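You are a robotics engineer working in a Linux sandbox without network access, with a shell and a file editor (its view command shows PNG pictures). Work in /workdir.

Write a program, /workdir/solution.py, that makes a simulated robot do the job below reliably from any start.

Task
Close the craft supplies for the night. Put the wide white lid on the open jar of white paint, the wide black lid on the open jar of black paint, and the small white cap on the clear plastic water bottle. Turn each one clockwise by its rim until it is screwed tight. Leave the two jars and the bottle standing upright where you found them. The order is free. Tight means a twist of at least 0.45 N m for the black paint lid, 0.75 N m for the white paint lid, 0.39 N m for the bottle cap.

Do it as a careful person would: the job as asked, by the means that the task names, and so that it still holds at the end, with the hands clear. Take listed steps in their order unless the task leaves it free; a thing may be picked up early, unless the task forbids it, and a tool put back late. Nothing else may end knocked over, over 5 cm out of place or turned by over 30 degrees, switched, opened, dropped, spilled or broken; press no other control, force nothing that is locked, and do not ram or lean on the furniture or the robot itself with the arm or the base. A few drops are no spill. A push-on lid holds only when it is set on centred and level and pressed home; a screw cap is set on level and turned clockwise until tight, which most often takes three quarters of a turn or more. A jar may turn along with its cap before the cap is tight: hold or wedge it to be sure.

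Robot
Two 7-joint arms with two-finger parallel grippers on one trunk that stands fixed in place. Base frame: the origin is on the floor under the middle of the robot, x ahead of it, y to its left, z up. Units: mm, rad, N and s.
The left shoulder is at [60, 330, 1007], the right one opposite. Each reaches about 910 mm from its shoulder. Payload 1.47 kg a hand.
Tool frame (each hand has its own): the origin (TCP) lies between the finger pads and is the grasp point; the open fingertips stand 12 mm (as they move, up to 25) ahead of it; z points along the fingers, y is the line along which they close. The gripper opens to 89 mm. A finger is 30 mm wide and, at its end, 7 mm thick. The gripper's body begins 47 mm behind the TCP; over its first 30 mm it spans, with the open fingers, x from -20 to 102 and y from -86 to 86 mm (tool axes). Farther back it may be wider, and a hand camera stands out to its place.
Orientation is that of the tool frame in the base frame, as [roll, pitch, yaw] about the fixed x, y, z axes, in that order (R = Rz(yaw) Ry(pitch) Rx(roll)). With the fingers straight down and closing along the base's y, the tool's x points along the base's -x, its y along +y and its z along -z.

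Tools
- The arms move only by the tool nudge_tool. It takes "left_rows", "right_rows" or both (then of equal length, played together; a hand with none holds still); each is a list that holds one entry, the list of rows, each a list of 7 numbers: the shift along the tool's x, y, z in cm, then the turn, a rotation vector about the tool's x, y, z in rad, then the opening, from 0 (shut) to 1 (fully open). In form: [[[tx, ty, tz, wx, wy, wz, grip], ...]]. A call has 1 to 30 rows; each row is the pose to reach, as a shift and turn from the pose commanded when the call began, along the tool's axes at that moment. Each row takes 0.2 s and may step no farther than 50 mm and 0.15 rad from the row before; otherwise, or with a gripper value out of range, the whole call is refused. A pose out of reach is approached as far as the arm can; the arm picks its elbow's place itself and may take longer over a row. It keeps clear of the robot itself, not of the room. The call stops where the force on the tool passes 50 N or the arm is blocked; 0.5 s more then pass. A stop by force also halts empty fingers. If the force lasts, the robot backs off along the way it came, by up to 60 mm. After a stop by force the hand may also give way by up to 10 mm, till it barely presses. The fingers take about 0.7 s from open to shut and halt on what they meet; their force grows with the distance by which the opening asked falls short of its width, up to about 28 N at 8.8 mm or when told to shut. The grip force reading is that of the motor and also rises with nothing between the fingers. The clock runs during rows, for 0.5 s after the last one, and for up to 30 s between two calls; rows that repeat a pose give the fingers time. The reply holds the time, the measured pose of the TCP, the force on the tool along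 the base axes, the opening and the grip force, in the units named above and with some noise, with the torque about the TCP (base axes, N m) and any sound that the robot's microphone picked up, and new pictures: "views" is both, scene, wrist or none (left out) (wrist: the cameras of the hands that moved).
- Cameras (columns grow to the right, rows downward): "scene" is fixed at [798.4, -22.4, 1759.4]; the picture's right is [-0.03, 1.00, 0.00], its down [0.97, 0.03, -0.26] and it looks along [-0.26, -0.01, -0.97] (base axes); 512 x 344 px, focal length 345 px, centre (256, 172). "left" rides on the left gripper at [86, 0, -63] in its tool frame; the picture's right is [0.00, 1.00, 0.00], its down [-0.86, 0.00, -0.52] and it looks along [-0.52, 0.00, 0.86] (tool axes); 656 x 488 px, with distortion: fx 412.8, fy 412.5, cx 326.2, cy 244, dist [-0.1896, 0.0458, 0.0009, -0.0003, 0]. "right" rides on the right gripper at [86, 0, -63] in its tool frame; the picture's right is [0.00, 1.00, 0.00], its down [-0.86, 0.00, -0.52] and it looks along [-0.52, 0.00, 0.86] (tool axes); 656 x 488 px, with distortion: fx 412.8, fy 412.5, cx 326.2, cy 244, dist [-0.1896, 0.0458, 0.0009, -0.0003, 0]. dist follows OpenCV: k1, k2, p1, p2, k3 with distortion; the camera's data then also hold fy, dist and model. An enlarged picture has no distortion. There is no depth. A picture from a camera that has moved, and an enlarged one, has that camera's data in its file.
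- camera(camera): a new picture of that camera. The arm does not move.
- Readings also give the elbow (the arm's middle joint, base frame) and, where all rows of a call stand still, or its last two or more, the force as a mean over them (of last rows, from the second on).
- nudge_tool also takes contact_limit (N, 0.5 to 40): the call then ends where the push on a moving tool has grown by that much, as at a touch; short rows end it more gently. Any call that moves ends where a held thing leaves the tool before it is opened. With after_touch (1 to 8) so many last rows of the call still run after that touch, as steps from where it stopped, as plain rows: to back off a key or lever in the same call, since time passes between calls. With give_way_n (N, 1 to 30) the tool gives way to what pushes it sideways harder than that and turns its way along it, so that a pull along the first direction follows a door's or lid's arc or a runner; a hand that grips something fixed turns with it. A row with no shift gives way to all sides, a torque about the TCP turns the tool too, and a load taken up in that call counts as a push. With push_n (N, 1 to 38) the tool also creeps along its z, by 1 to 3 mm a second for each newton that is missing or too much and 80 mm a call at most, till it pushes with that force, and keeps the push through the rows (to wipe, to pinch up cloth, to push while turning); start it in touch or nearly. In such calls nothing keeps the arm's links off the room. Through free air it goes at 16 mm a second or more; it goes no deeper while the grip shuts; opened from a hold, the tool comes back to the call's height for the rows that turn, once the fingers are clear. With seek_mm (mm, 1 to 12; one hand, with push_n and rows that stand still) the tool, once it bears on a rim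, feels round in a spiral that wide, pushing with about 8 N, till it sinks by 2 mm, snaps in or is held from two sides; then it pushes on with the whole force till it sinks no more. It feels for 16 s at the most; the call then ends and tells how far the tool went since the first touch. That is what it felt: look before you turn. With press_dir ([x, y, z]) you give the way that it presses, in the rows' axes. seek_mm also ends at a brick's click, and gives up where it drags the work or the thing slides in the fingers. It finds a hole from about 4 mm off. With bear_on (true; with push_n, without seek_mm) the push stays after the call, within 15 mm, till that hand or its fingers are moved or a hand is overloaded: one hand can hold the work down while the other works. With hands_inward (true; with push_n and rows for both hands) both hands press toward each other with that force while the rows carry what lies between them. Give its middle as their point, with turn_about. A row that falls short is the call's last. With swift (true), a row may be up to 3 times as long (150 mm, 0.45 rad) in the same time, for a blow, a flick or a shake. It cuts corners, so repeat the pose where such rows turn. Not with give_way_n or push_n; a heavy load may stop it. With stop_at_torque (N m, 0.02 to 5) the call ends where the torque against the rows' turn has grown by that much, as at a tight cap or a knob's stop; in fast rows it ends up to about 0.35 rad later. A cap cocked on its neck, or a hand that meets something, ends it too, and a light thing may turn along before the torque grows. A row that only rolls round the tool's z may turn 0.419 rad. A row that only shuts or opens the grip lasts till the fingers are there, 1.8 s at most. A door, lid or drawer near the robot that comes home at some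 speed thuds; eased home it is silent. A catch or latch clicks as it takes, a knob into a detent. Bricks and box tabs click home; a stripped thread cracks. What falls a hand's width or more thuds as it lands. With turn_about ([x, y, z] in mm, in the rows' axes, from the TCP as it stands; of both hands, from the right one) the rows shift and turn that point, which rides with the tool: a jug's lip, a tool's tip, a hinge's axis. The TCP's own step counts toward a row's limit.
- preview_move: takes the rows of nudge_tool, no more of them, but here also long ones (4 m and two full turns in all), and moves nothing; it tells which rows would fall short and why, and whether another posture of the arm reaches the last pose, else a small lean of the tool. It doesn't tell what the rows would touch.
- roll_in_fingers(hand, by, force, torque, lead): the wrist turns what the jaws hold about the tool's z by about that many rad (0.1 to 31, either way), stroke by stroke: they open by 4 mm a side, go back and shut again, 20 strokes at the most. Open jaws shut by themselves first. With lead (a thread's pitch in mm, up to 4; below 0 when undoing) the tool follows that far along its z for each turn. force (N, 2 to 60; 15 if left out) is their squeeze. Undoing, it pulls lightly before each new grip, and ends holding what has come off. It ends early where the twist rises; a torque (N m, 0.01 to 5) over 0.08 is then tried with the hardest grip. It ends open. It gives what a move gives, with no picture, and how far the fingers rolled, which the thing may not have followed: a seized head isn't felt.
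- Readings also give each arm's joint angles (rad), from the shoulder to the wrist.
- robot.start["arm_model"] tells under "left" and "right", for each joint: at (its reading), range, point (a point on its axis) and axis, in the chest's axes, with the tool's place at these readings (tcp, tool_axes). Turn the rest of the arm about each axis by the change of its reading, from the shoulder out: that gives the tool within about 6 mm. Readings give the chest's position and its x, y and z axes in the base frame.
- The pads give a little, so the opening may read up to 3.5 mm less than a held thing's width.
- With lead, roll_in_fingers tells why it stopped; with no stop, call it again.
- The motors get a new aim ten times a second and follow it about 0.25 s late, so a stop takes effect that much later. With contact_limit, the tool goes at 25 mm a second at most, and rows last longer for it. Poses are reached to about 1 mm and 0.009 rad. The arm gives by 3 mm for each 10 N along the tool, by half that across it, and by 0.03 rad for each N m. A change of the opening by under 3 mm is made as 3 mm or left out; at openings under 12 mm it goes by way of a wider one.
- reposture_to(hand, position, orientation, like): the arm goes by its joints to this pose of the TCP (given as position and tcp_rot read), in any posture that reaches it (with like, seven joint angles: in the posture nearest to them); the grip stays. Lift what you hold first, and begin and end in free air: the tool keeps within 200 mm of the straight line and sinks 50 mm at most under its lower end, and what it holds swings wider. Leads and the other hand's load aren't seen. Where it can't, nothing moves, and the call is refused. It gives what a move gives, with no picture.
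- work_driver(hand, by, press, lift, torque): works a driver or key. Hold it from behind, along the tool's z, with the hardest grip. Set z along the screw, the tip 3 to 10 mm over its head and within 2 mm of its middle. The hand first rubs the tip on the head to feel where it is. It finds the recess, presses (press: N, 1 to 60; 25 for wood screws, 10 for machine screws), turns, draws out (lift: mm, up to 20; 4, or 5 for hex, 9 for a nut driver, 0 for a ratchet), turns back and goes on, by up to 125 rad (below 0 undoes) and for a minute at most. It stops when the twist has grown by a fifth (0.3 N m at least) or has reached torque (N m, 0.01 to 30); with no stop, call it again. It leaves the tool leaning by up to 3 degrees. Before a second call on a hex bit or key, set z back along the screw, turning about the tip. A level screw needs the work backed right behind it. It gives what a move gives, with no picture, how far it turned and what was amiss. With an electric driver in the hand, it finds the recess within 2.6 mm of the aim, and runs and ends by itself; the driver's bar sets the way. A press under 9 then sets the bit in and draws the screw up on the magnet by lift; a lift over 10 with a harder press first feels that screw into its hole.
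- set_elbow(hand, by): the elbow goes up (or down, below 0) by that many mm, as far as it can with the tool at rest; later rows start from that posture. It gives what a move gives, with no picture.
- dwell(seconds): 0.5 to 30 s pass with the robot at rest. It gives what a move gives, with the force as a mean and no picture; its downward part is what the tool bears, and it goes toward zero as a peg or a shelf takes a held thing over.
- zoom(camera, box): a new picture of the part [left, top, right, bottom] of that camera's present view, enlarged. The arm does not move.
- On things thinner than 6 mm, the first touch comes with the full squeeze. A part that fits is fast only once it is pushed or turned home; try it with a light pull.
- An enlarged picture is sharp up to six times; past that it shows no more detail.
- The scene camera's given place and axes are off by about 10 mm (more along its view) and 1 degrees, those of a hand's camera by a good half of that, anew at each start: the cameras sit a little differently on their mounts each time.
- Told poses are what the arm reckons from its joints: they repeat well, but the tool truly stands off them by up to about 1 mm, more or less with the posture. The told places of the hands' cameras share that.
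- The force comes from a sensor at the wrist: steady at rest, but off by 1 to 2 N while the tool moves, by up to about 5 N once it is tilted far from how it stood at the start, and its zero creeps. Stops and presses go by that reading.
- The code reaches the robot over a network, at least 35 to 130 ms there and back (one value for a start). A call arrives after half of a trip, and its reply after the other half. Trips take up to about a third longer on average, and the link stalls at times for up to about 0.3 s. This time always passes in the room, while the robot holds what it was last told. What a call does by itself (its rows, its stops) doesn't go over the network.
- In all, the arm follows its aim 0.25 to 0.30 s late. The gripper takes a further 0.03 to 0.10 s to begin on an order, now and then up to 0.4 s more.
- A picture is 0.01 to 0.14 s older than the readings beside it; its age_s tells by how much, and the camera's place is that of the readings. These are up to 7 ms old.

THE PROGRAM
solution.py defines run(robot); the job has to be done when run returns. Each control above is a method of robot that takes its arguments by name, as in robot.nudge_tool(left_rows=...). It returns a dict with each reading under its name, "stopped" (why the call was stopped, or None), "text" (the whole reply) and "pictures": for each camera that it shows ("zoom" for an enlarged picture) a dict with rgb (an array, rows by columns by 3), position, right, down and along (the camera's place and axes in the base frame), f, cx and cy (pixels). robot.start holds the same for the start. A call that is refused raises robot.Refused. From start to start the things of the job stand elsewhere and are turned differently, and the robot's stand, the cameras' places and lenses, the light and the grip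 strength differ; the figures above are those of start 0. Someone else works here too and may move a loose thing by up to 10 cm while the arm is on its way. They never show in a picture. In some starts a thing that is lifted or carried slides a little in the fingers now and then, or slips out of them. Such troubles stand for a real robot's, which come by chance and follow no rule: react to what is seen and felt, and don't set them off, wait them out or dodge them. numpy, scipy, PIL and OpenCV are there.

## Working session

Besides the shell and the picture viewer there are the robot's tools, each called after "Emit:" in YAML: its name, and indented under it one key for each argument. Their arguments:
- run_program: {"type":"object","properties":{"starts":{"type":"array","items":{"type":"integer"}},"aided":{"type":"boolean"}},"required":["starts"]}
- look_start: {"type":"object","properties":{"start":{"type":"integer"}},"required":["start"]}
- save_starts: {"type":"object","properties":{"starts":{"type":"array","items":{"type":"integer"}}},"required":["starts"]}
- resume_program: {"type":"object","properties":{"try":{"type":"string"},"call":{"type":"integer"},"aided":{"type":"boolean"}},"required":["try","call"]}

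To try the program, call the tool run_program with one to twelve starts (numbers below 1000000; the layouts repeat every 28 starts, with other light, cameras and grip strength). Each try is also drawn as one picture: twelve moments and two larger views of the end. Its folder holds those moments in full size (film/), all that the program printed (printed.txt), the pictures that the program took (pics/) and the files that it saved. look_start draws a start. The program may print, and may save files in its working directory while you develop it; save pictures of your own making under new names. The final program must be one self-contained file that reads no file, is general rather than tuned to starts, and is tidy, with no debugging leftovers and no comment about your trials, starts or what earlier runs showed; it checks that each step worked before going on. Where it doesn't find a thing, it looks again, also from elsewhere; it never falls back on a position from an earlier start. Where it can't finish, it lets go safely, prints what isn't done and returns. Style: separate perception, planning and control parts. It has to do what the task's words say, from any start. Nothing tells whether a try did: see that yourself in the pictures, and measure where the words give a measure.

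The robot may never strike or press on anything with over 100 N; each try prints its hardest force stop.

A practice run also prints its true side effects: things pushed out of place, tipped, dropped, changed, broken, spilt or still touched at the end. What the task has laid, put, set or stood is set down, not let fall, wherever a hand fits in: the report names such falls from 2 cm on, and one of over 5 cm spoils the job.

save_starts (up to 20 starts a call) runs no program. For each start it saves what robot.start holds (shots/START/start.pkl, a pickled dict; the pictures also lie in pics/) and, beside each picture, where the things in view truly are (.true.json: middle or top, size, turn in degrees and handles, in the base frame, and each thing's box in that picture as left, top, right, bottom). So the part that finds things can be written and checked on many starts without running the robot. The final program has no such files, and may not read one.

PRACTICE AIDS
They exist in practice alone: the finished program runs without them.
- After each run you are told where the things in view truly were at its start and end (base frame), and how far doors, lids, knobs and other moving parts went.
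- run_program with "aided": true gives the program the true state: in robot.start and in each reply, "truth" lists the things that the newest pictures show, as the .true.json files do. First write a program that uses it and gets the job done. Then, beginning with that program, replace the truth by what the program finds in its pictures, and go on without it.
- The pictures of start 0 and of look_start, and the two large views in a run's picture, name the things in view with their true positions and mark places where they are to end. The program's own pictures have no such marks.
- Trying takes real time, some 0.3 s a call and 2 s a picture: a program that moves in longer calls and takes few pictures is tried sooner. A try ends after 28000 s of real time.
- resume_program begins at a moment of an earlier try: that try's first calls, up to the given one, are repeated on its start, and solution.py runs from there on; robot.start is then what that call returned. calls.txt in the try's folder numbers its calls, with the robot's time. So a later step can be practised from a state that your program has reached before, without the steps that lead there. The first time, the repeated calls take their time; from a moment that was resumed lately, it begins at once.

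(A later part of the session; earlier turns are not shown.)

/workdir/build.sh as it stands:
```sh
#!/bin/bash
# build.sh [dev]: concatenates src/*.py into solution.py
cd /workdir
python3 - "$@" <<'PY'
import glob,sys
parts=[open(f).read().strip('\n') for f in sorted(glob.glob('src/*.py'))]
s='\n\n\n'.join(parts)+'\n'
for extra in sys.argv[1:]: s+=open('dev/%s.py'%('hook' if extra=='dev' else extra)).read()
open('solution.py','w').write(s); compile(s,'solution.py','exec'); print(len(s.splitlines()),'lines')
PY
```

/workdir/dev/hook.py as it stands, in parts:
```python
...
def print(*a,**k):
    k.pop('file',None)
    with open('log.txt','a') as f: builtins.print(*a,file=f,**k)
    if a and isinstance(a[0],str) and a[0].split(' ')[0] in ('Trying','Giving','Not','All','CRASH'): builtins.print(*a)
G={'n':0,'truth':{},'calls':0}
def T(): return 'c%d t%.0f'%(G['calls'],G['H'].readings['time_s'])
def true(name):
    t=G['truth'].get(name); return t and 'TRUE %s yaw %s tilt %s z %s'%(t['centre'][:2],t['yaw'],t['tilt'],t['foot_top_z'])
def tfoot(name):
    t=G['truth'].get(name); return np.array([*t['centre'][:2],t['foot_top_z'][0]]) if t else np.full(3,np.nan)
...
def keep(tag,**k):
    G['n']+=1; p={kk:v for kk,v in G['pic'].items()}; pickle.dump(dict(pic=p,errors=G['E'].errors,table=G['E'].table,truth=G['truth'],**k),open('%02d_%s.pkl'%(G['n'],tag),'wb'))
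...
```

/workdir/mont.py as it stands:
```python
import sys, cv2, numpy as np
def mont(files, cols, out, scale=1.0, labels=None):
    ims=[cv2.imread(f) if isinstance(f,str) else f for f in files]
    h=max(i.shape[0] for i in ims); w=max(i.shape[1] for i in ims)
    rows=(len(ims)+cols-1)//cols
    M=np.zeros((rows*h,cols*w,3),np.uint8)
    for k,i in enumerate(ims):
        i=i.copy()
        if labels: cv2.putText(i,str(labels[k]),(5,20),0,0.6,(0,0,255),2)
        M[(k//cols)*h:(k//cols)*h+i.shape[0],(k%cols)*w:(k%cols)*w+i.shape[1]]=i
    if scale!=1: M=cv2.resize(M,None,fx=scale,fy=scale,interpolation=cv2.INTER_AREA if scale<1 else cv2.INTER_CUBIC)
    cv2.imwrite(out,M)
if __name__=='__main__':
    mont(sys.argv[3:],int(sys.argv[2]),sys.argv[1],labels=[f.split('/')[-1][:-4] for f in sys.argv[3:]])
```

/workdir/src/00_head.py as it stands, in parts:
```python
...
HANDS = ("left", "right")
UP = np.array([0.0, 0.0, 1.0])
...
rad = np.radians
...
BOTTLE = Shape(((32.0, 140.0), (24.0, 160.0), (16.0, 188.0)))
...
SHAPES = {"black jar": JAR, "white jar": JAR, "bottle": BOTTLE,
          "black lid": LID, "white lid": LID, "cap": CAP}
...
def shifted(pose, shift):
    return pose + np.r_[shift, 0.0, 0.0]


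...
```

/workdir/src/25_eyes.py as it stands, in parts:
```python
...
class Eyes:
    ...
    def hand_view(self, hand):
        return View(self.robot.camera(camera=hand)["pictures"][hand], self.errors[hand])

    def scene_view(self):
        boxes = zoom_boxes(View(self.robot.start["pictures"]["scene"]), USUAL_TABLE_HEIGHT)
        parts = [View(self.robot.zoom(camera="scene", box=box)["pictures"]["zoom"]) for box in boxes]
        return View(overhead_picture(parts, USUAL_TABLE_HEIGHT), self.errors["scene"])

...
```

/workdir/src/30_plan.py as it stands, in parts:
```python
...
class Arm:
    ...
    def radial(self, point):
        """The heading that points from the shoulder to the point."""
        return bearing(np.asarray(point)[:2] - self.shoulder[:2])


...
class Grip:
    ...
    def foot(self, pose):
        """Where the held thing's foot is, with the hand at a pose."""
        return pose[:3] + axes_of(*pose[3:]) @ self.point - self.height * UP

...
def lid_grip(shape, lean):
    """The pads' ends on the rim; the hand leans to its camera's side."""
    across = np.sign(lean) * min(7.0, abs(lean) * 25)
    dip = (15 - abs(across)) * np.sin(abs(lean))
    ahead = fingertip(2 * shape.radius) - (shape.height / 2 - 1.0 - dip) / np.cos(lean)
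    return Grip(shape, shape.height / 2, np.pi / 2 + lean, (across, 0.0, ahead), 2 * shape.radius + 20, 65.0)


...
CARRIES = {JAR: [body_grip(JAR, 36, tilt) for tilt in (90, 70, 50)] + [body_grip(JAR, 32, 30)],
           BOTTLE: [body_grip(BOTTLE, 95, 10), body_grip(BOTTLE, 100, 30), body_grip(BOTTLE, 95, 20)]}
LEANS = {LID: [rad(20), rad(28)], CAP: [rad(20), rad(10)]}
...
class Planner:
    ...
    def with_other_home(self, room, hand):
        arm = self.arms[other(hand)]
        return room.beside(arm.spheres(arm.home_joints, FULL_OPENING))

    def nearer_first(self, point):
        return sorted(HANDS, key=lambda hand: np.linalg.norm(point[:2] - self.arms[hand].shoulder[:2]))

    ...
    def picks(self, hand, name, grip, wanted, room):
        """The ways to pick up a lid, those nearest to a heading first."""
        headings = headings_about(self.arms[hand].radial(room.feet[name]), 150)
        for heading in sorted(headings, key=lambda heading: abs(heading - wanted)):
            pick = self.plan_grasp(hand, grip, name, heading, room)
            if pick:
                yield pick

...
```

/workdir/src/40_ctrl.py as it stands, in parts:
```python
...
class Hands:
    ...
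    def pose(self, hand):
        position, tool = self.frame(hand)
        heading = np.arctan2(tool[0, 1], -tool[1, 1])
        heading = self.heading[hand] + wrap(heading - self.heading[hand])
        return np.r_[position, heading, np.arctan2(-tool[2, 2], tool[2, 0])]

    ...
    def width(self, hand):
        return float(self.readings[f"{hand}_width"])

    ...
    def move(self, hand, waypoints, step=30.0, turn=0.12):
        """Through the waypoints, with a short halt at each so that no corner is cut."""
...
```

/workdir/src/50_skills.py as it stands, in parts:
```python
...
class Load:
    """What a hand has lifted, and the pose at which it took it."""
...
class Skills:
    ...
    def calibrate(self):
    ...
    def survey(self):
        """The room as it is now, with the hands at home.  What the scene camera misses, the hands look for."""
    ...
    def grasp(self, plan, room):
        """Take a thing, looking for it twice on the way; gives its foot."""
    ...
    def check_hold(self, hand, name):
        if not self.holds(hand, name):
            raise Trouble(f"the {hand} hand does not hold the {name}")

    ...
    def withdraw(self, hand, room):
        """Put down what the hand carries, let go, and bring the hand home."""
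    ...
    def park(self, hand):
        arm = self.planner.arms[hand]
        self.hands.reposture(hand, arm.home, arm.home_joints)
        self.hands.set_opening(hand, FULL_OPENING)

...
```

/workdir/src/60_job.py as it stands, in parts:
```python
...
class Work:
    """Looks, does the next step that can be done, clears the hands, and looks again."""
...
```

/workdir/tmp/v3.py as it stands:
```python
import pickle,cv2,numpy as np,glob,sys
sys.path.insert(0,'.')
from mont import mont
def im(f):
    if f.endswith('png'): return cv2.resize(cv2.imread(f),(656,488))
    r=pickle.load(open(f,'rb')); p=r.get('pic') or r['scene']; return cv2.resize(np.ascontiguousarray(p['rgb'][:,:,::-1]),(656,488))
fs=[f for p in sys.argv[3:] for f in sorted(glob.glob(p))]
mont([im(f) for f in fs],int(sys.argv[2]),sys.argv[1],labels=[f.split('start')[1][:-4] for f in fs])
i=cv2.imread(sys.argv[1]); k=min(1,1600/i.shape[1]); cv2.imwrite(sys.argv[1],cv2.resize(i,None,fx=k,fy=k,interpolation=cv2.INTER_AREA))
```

```bash
cd /workdir && python3 tmp/v3.py tmp/m1.png 4 'runs/016_start9/1[45]_*.pkl' 'runs/016_start13/0[56]_*.pkl' 'runs/016_start13/1[1245]_*.pkl' 'runs/016_start13/0[89]_*.pkl' 'runs/016_start9/0[56]_*.pkl'; grep -E "held|SETON" runs/016_start13/log.txt runs/016_start9/log.txt | cut -c1-220; sed -n '208,226p' runs/016_start13/calls.txt | tr '\n' ';'
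```

```text
runs/016_start13/log.txt:  held black lid (array([-3. , -0. ,  2.5]), 'pitch -1.0') expect [388.4 137.  855.4] TRUE [388.0, 137.0] yaw -94.0 tilt 0 z [856.0, 870.0] c49 t74
runs/016_start13/log.txt:  SETON black lid pecks 1 vs seen [-0.8  1.1] score 0.31 vs holder [ 0.2 -0.5] z by pick -6.9  c52 t80
runs/016_start13/log.txt:  held white lid (array([ 0.8,  0. , -5.9]), 'pitch -1.0') expect [539.6  39.2 855.8] TRUE [540.0, 41.0] yaw -93.0 tilt 2 z [859.0, 875.0] c146 t235
runs/016_start13/log.txt:  SETON white lid pecks 1 vs seen [-0.2 -0.4] score 0.48 vs holder [ 0.  -0.1] z by pick -4.9  c149 t241
runs/016_start13/log.txt:  held cap (array([ 2.9,  0. , -3.1]), 'pitch 4.0') expect [543.2  42.5 977.6] TRUE [542.0, 43.0] yaw -84.0 tilt 1 z [977.0, 994.0] c269 t460
runs/016_start13/log.txt:  SETON cap pecks 2 vs seen [1.2 1.5] score 0.16 vs holder [ 1.2 -0.6] z by pick -9.5 miss z -0.1 c275 t471
runs/016_start9/log.txt:  held black lid (array([-0.6,  0. , -0.1]), 'pitch 0.0') expect [608.2  42.6 854.4] TRUE [608.0, 41.0] yaw -86.0 tilt 0 z [853.0, 866.0] c47 t67
runs/016_start9/log.txt:  SETON black lid pecks 6 vs seen [-0.  -0.9] score 0.26 vs holder [-1.4  0.2] z by pick -6.4 miss z -0.0 c65 t90
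runs/016_start9/log.txt:  held white lid (array([-2.7, -0. ,  2.4]), 'pitch 2.0') expect [494.3 274.6 854.2] TRUE [492.0, 274.0] yaw -60.0 tilt 3 z [853.0, 869.0] c138 t211
runs/016_start9/log.txt:  SETON white lid pecks 2 vs seen [1.6 0.6] score 0.29 vs holder [ 1.3 -0.4] z by pick -4.7 miss z -0.4 c144 t220
runs/016_start9/log.txt:  held cap (array([-3.7, -0. ,  2. ]), 'pitch -4.0') expect [539.7 -82.8 975.5] TRUE [540.0, -83.0] yaw -78.0 tilt 0 z [975.0, 991.0] c240 t384
runs/016_start9/log.txt:  SETON cap pecks 3 vs seen [ 1.5 -0.9] score 0.20 vs holder [-0.9 -0.2] z by pick -9.6 miss z -0.2 c249 t397
208 348.6 s nudge_tool;209 348.7 s zoom;210 348.8 s zoom;211 348.8 s zoom;212 348.9 s zoom;213 354.1 s nudge_tool;214 354.1 s camera;215 355.6 s nudge_tool;216 355.7 s camera;217 358.9 s nudge_tool;218 360.5 s nudge_tool;219 360.6 s camera;220 365.6 s nudge_tool;221 365.7 s camera;222 366.9 s nudge_tool;223 368.5 s nudge_tool;224 369.7 s nudge_tool;225 372.5 s nudge_tool;226 376.9 s nudge_tool;
```

View /workdir/tmp/m1.png

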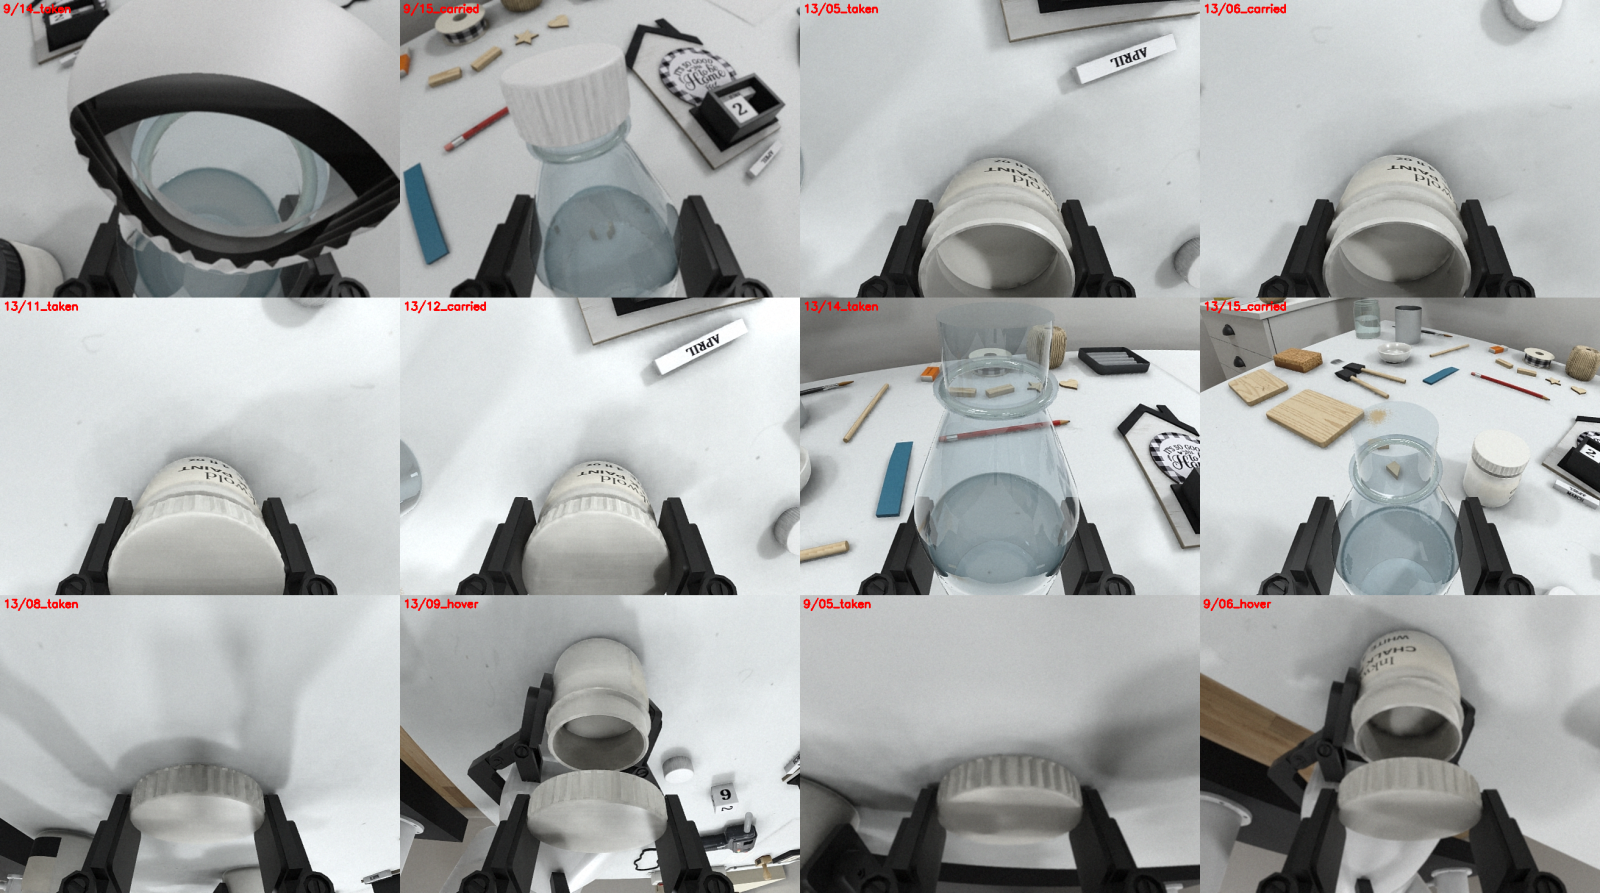

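```bash
cd /workdir && cat > dev/x1.py <<'EOF'

def _run(robot):
    W=Work(robot); S=W.skills; H=S.hands; P=S.planner
    for h in HANDS: S.park(h)
    S.calibrate()
    for name in ['white lid','cap','black lid','bottle','black jar']:
        room=S.survey()
        if name not in room.feet: print('missing',name); continue
        h=P.nearer_first(room.feet[name])[0]; sh=SHAPES[name]
        g=lid_grip(sh,rad(20)) if sh in LEANS else CARRIES[sh][0 if sh==BOTTLE else 1]
        pick=next(P.picks(h,name,g,P.arms[h].radial(room.feet[name]),P.with_other_home(room,h)),None)
        if not pick: print('no pick',name); continue
        try:
            S.grasp(pick,room); p0=H.pose(h); up=shifted(p0,(100 if sh in LEANS else 14)*UP); S.loads[h]=Load(name,g,p0); del S.around[h]
            H.move(h,[up],20)
            for k in range(16):
                H.move(h,[shifted(up,np.array([-15*((k+1)%2),0,0]))],8); S.eyes.hand_view(h); t=G['truth'].get(name)
                print('   ',name,T(),t and (tfoot(name)-g.foot(H.pose(h)),t['tilt']),'w',H.width(h),H.readings[h+'_grip_force'],H.readings[h+'_ft_force'],H.readings[h+'_wrist_torque'])
                S.check_hold(h,name)
        except Trouble as e: print('Trying',e,T()); S.eyes.hand_view(h); keep('lost')
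        S.withdraw(h,room); S.eyes.scene_view(); print('after',true(name))
EOF
./build.sh dev x1
```

```text
1635 lines
```

Emit:
run_program:
  starts: [9,13,37,41]
  aided: true

```text
start 9: the program ran to its end; ended at 300 s after 305 calls; force stops 0; side effects: none; picture: runs/017_start9/film.png
truly, at the start (base frame, mm): white paint jar middle [494.0, 275.0, 793.0], turned 177.0 degrees; black paint jar middle [609.0, 43.0, 793.0], turned 163.0 degrees; water bottle middle [859.0, 74.0, 854.0], turned 54.0 degrees; black paint lid middle [530.0, -170.0, 766.0], turned -90.0 degrees; white paint lid middle [530.0, 170.0, 766.0], turned -90.0 degrees
truly, at the end (base frame, mm): white paint jar middle [494.0, 275.0, 793.0], turned 177.0 degrees; black paint jar middle [611.0, 41.0, 793.0], turned 167.0 degrees; water bottle middle [860.0, 73.0, 854.0], turned 52.0 degrees; black paint lid middle [530.0, -169.0, 766.0], turned -90.0 degrees; white paint lid middle [530.0, 168.0, 766.0], turned -90.0 degrees
truly, parts that move: loaded glue stick slides from 0 (shut) to 126 (open) mm: 0 at the start, 0 to 0 on the way, 0 at the end; glue gun trigger turns from 0 (shut) to 17 (open) degrees: -0 at the start, -0 to -0 on the way, -0 at the end

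start 13: the program ran to its end; ended at 309 s after 305 calls; force stops 0; side effects: none; picture: runs/017_start13/film.png
truly, at the start (base frame, mm): white paint jar middle [721.0, 30.0, 793.0], turned 22.0 degrees; black paint jar middle [387.0, 137.0, 793.0], turned -66.0 degrees; water bottle middle [810.0, 155.0, 854.0], turned -60.0 degrees; white paint lid middle [480.0, 220.0, 766.0], turned -90.0 degrees; black paint lid middle [480.0, -120.0, 766.0], turned -90.0 degrees
truly, at the end (base frame, mm): white paint jar middle [721.0, 30.0, 793.0], turned 22.0 degrees; black paint jar middle [387.0, 136.0, 793.0], turned -66.0 degrees; water bottle middle [803.0, 156.0, 854.0], turned -63.0 degrees; white paint lid middle [479.0, 219.0, 766.0], turned -90.0 degrees; black paint lid middle [480.0, -120.0, 766.0], turned -90.0 degrees
truly, parts that move: loaded glue stick slides from 0 (shut) to 126 (open) mm: 0 at the start, 0 to 0 on the way, 0 at the end; glue gun trigger turns from 0 (shut) to 17 (open) degrees: -0 at the start, -0 to -0 on the way, -0 at the end; feed carriage slides from 0 (shut) to 5 (open) mm: -0 at the start, -0 to -0 on the way, -0 at the end

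start 37: the program ran to its end; ended at 308 s after 281 calls; force stops 0; side effects: none; picture: runs/017_start37/film.png
truly, at the start (base frame, mm): white paint jar middle [494.0, 275.0, 793.0], turned 177.0 degrees; black paint jar middle [609.0, 43.0, 793.0], turned 163.0 degrees; water bottle middle [859.0, 74.0, 854.0], turned 54.0 degrees; black paint lid middle [530.0, -170.0, 766.0], turned -90.0 degrees; white paint lid middle [530.0, 170.0, 766.0], turned -90.0 degrees; bottle cap middle [670.0, -130.0, 768.0], turned -90.0 degrees
truly, at the end (base frame, mm): white paint jar middle [494.0, 275.0, 793.0], turned 177.0 degrees; black paint jar middle [609.0, 43.0, 793.0], turned 164.0 degrees; water bottle middle [859.0, 73.0, 854.0], turned 52.0 degrees; white paint lid middle [532.0, 168.0, 766.0], turned -97.0 degrees
truly, parts that move: loaded glue stick slides from 0 (shut) to 126 (open) mm: 0 at the start, 0 to 0 on the way, 0 at the end; glue gun trigger turns from 0 (shut) to 17 (open) degrees: -0 at the start, -0 to -0 on the way, -0 at the end
Trying the right hand was stopped: stopped in row 3 (right hand): the held thing left the tool; the commanded pose is now the measured one c158 t179

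start 41: the program ran to its end; ended at 311 s after 327 calls; force stops 0; side effects: none; picture: runs/017_start41/film.png
truly, at the start (base frame, mm): white paint jar middle [721.0, 30.0, 793.0], turned 22.0 degrees; black paint jar middle [387.0, 137.0, 793.0], turned -66.0 degrees; water bottle middle [810.0, 155.0, 854.0], turned -60.0 degrees; black paint lid middle [480.0, -120.0, 766.0], turned -90.0 degrees; white paint lid middle [480.0, 220.0, 766.0], turned -90.0 degrees; bottle cap middle [620.0, -80.0, 768.0], turned -90.0 degrees
truly, at the end (base frame, mm): white paint jar middle [721.0, 30.0, 793.0], turned 22.0 degrees; black paint jar middle [388.0, 136.0, 793.0], turned -66.0 degrees; water bottle middle [807.0, 154.0, 854.0], turned -60.0 degrees; white paint lid middle [481.0, 219.0, 766.0], turned -93.0 degrees; black paint lid middle [481.0, -120.0, 766.0], turned -90.0 degrees
truly, parts that move: loaded glue stick slides from 0 (shut) to 126 (open) mm: 0 at the start, 0 to 0 on the way, 0 at the end; glue gun trigger turns from 0 (shut) to 17 (open) degrees: -0 at the start, -0 to -0 on the way, -0 at the end
```

```bash
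cd /workdir && python3 - <<'EOF'
import re,numpy as np
for s in (9,13,37,41):
    print('--',s); last=None; fz={}
    for l in open(f'runs/017_start{s}/log.txt'):
        m=re.match(r'\s+(.*?) c\d+ t(\d+) \(array\(\[(.*?)\]\), (\d+)\) w ([\d.]+) ([\d.]+) \[(.*?)\] \[(.*?)\]',l)
        if m:
            d=np.array([float(x) for x in m[3].split(',')]); F=[float(x) for x in m[7].split(',')]; fz.setdefault(m[1],[]).append(F[2])
            if last is None or last[0]!=m[1] or np.abs(d-last[1]).max()>2 or abs(int(m[4])-last[2])>1: print(m[1],len(fz[m[1]]),d,'tilt',m[4],'w',m[5],'F',m[7],'T',m[8]); last=(m[1],d,int(m[4]))
        elif re.match('Trying|no pick|missing',l) or ('after' in l and s==37): print(l.strip()[:150])
        elif 'grasped' in l and ('bottle' in l or 'jar' in l): print(l.strip())
    print({k:(round(np.median(v),1),round(np.std(np.diff(v))/1.41,2)) for k,v in fz.items()})
EOF
```

```text
-- 9
white lid 1 [-1.5  1.7  0.7] tilt 0 w 60.3 F 0.2, 0.0, -0.3 T 0.01, 0.05, 0.03
cap 1 [ 0.6 -0.5 -2.4] tilt 0 w 31.2 F 0.2, 0.4, 0.1 T -0.06, 0.01, 0.02
black lid 1 [ 0.4  0.7 -0.9] tilt 0 w 60.3 F -0.2, 0.2, -0.2 T -0.01, -0.01, 0.0
grasped bottle w 61.1 gf 28.0 F [-2.2, -1.0, 0.8] c204 t211
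bottle 1 [0.8 0.3 1.3] tilt 0 w 61.1 F -1.5, -1.2, -2.4 T 0.07, 0.07, 0.22
grasped black jar w 60.3 gf 27.9 F [0.0, -0.3, 0.2] c260 t265
black jar 1 [0.6 0.8 0.8] tilt 0 w 60.3 F -0.4, -0.7, -1.2 T 0.11, -0.05, 0.04
black jar 8 [ 0.7  0.3 -3.8] tilt 3 w 59.5 F -0.3, -0.6, -1.5 T 0.08, -0.04, 0.03
black jar 14 [ -0.3   1.1 -11.1] tilt 6 w 60.1 F -0.3, -0.7, -1.1 T 0.1, -0.03, 0.02
{'white lid': (np.float64(-0.1), np.float64(0.09)), 'cap': (np.float64(0.3), np.float64(0.15)), 'black lid': (np.float64(-0.1), np.float64(0.16)), 'bottle': (np.float64(-2.4), np.float64(0.08)), 'black jar': (np.float64(-1.2), np.float64(0.13))}
-- 13
white lid 1 [0.1 0.1 0.7] tilt 0 w 60.0 F -1.2, -0.1, 0.1 T 0.02, -0.17, -0.03
cap 1 [ 1.5 -0.   0.6] tilt 0 w 31.2 F 0.2, -0.2, -0.7 T 0.06, 0.06, -0.01
black lid 1 [-0.1 -0.2  0.7] tilt 0 w 60.8 F 0.3, -0.1, -0.9 T 0.02, 0.08, -0.01
grasped bottle w 61.2 gf 27.4 F [1.3, 1.6, 2.6] c204 t219
bottle 1 [  0.3  -0.1 -14.9] tilt 0 w 61.2 F 1.4, 1.6, 3.1 T 0.05, 0.14, -0.35
bottle 8 [ -0.4   0.8 -16. ] tilt 2 w 61.2 F -4.9, 2.9, 20.8 T -0.17, 0.17, -0.37
bottle 11 [ -0.    0.3 -14.2] tilt 0 w 61.2 F 8.3, 0.3, 23.2 T -0.21, -0.35, -0.29
bottle 12 [ -0.3   0.1 -15.6] tilt 2 w 61.2 F -6.0, 3.6, 28.0 T -0.15, 0.11, -0.33
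bottle 15 [  0.3   0.1 -13.4] tilt 1 w 61.2 F 9.0, 0.7, 27.4 T -0.21, -0.33, -0.26
grasped black jar w 61.6 gf 28.1 F [0.8, 0.3, -0.4] c260 t271
black jar 1 [-0.2 -0.5  0.5] tilt 0 w 61.6 F 0.8, 0.3, -2.0 T -0.05, 0.09, -0.02
{'white lid': (np.float64(0.2), np.float64(0.16)), 'cap': (np.float64(-0.9), np.float64(0.18)), 'black lid': (np.float64(-1.0), np.float64(0.16)), 'bottle': (np.float64(19.8), np.float64(2.23)), 'black jar': (np.float64(-1.8), np.float64(0.22))}
-- 37
white lid 1 [-1.2  0.4  0.5] tilt 0 w 60.3 F 0.7, -1.6, 0.5 T 0.22, 0.07, -0.06
after TRUE [532.0, 168.0] yaw -97.0 tilt 0 z [760.0, 773.0]
cap 1 [ 2.  -0.5  0.2] tilt 2 w 31.2 F 0.2, -0.2, -0.3 T 0.05, 0.03, 0.0
after TRUE [670.0, -129.0] yaw -92.0 tilt 2 z [861.0, 879.0]
black lid 1 [ 1.6  1.6 -0.2] tilt 0 w 60.3 F 0.2, -0.3, -0.1 T 0.05, 0.03, -0.02
Trying the right hand was stopped: stopped in row 3 (right hand): the held thing left the tool; the commanded pose is now the measured one c158 t179
after TRUE [524.0, -125.0] yaw -82.0 tilt 0 z [760.0, 773.0]
grasped bottle w 61.2 gf 27.9 F [-1.6, 4.4, -2.6] c180 t209
bottle 1 [ -0.2   1.9 -13.5] tilt 0 w 61.2 F -0.3, 3.9, -3.2 T -0.29, -0.36, -0.41
after TRUE [859.0, 73.0] yaw 52.0 tilt 0 z [760.0, 948.0]
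grasped black jar w 60.3 gf 28.3 F [0.2, 0.7, -0.9] c236 t267
black jar 1 [-0.4  0.4  3. ] tilt 1 w 60.3 F 0.1, 0.8, -2.4 T -0.12, -0.01, -0.04
after TRUE [609.0, 43.0] yaw 164.0 tilt 0 z [760.0, 826.0]
{'white lid': (np.float64(0.7), np.float64(0.15)), 'cap': (np.float64(-0.1), np.float64(0.16)), 'black lid': (np.float64(-0.1), np.float64(0.18)), 'bottle': (np.float64(-2.8), np.float64(0.53)), 'black jar': (np.float64(-2.3), np.float64(0.11))}
-- 41
white lid 1 [-0.1  0.7 -0.9] tilt 2 w 59.7 F -0.1, -0.3, 0.0 T 0.04, -0.02, 0.0
cap 1 [0.  0.5 0.2] tilt 0 w 31.3 F 0.1, -0.2, 0.1 T 0.06, 0.03, 0.0
black lid 1 [1.4 0.1 0.2] tilt 0 w 60.9 F 0.4, -0.2, 0.0 T 0.04, 0.06, 0.0
grasped bottle w 61.5 gf 27.1 F [-0.2, 0.0, 0.5] c220 t221
bottle 1 [ -0.3   0.5 -14.5] tilt 0 w 61.2 F 0.5, -0.3, 0.2 T 0.0, 0.03, 0.12
grasped black jar w 61.5 gf 27.6 F [0.3, -0.3, 0.3] c280 t274
black jar 1 [-0.1  0.5  0.1] tilt 0 w 61.5 F 0.3, -0.2, -1.2 T 0.02, 0.04, 0.0
{'white lid': (np.float64(0.0), np.float64(0.07)), 'cap': (np.float64(0.2), np.float64(0.11)), 'black lid': (np.float64(-0.1), np.float64(0.12)), 'bottle': (np.float64(9.0), np.float64(1.42)), 'black jar': (np.float64(-1.0), np.float64(0.11))}
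```

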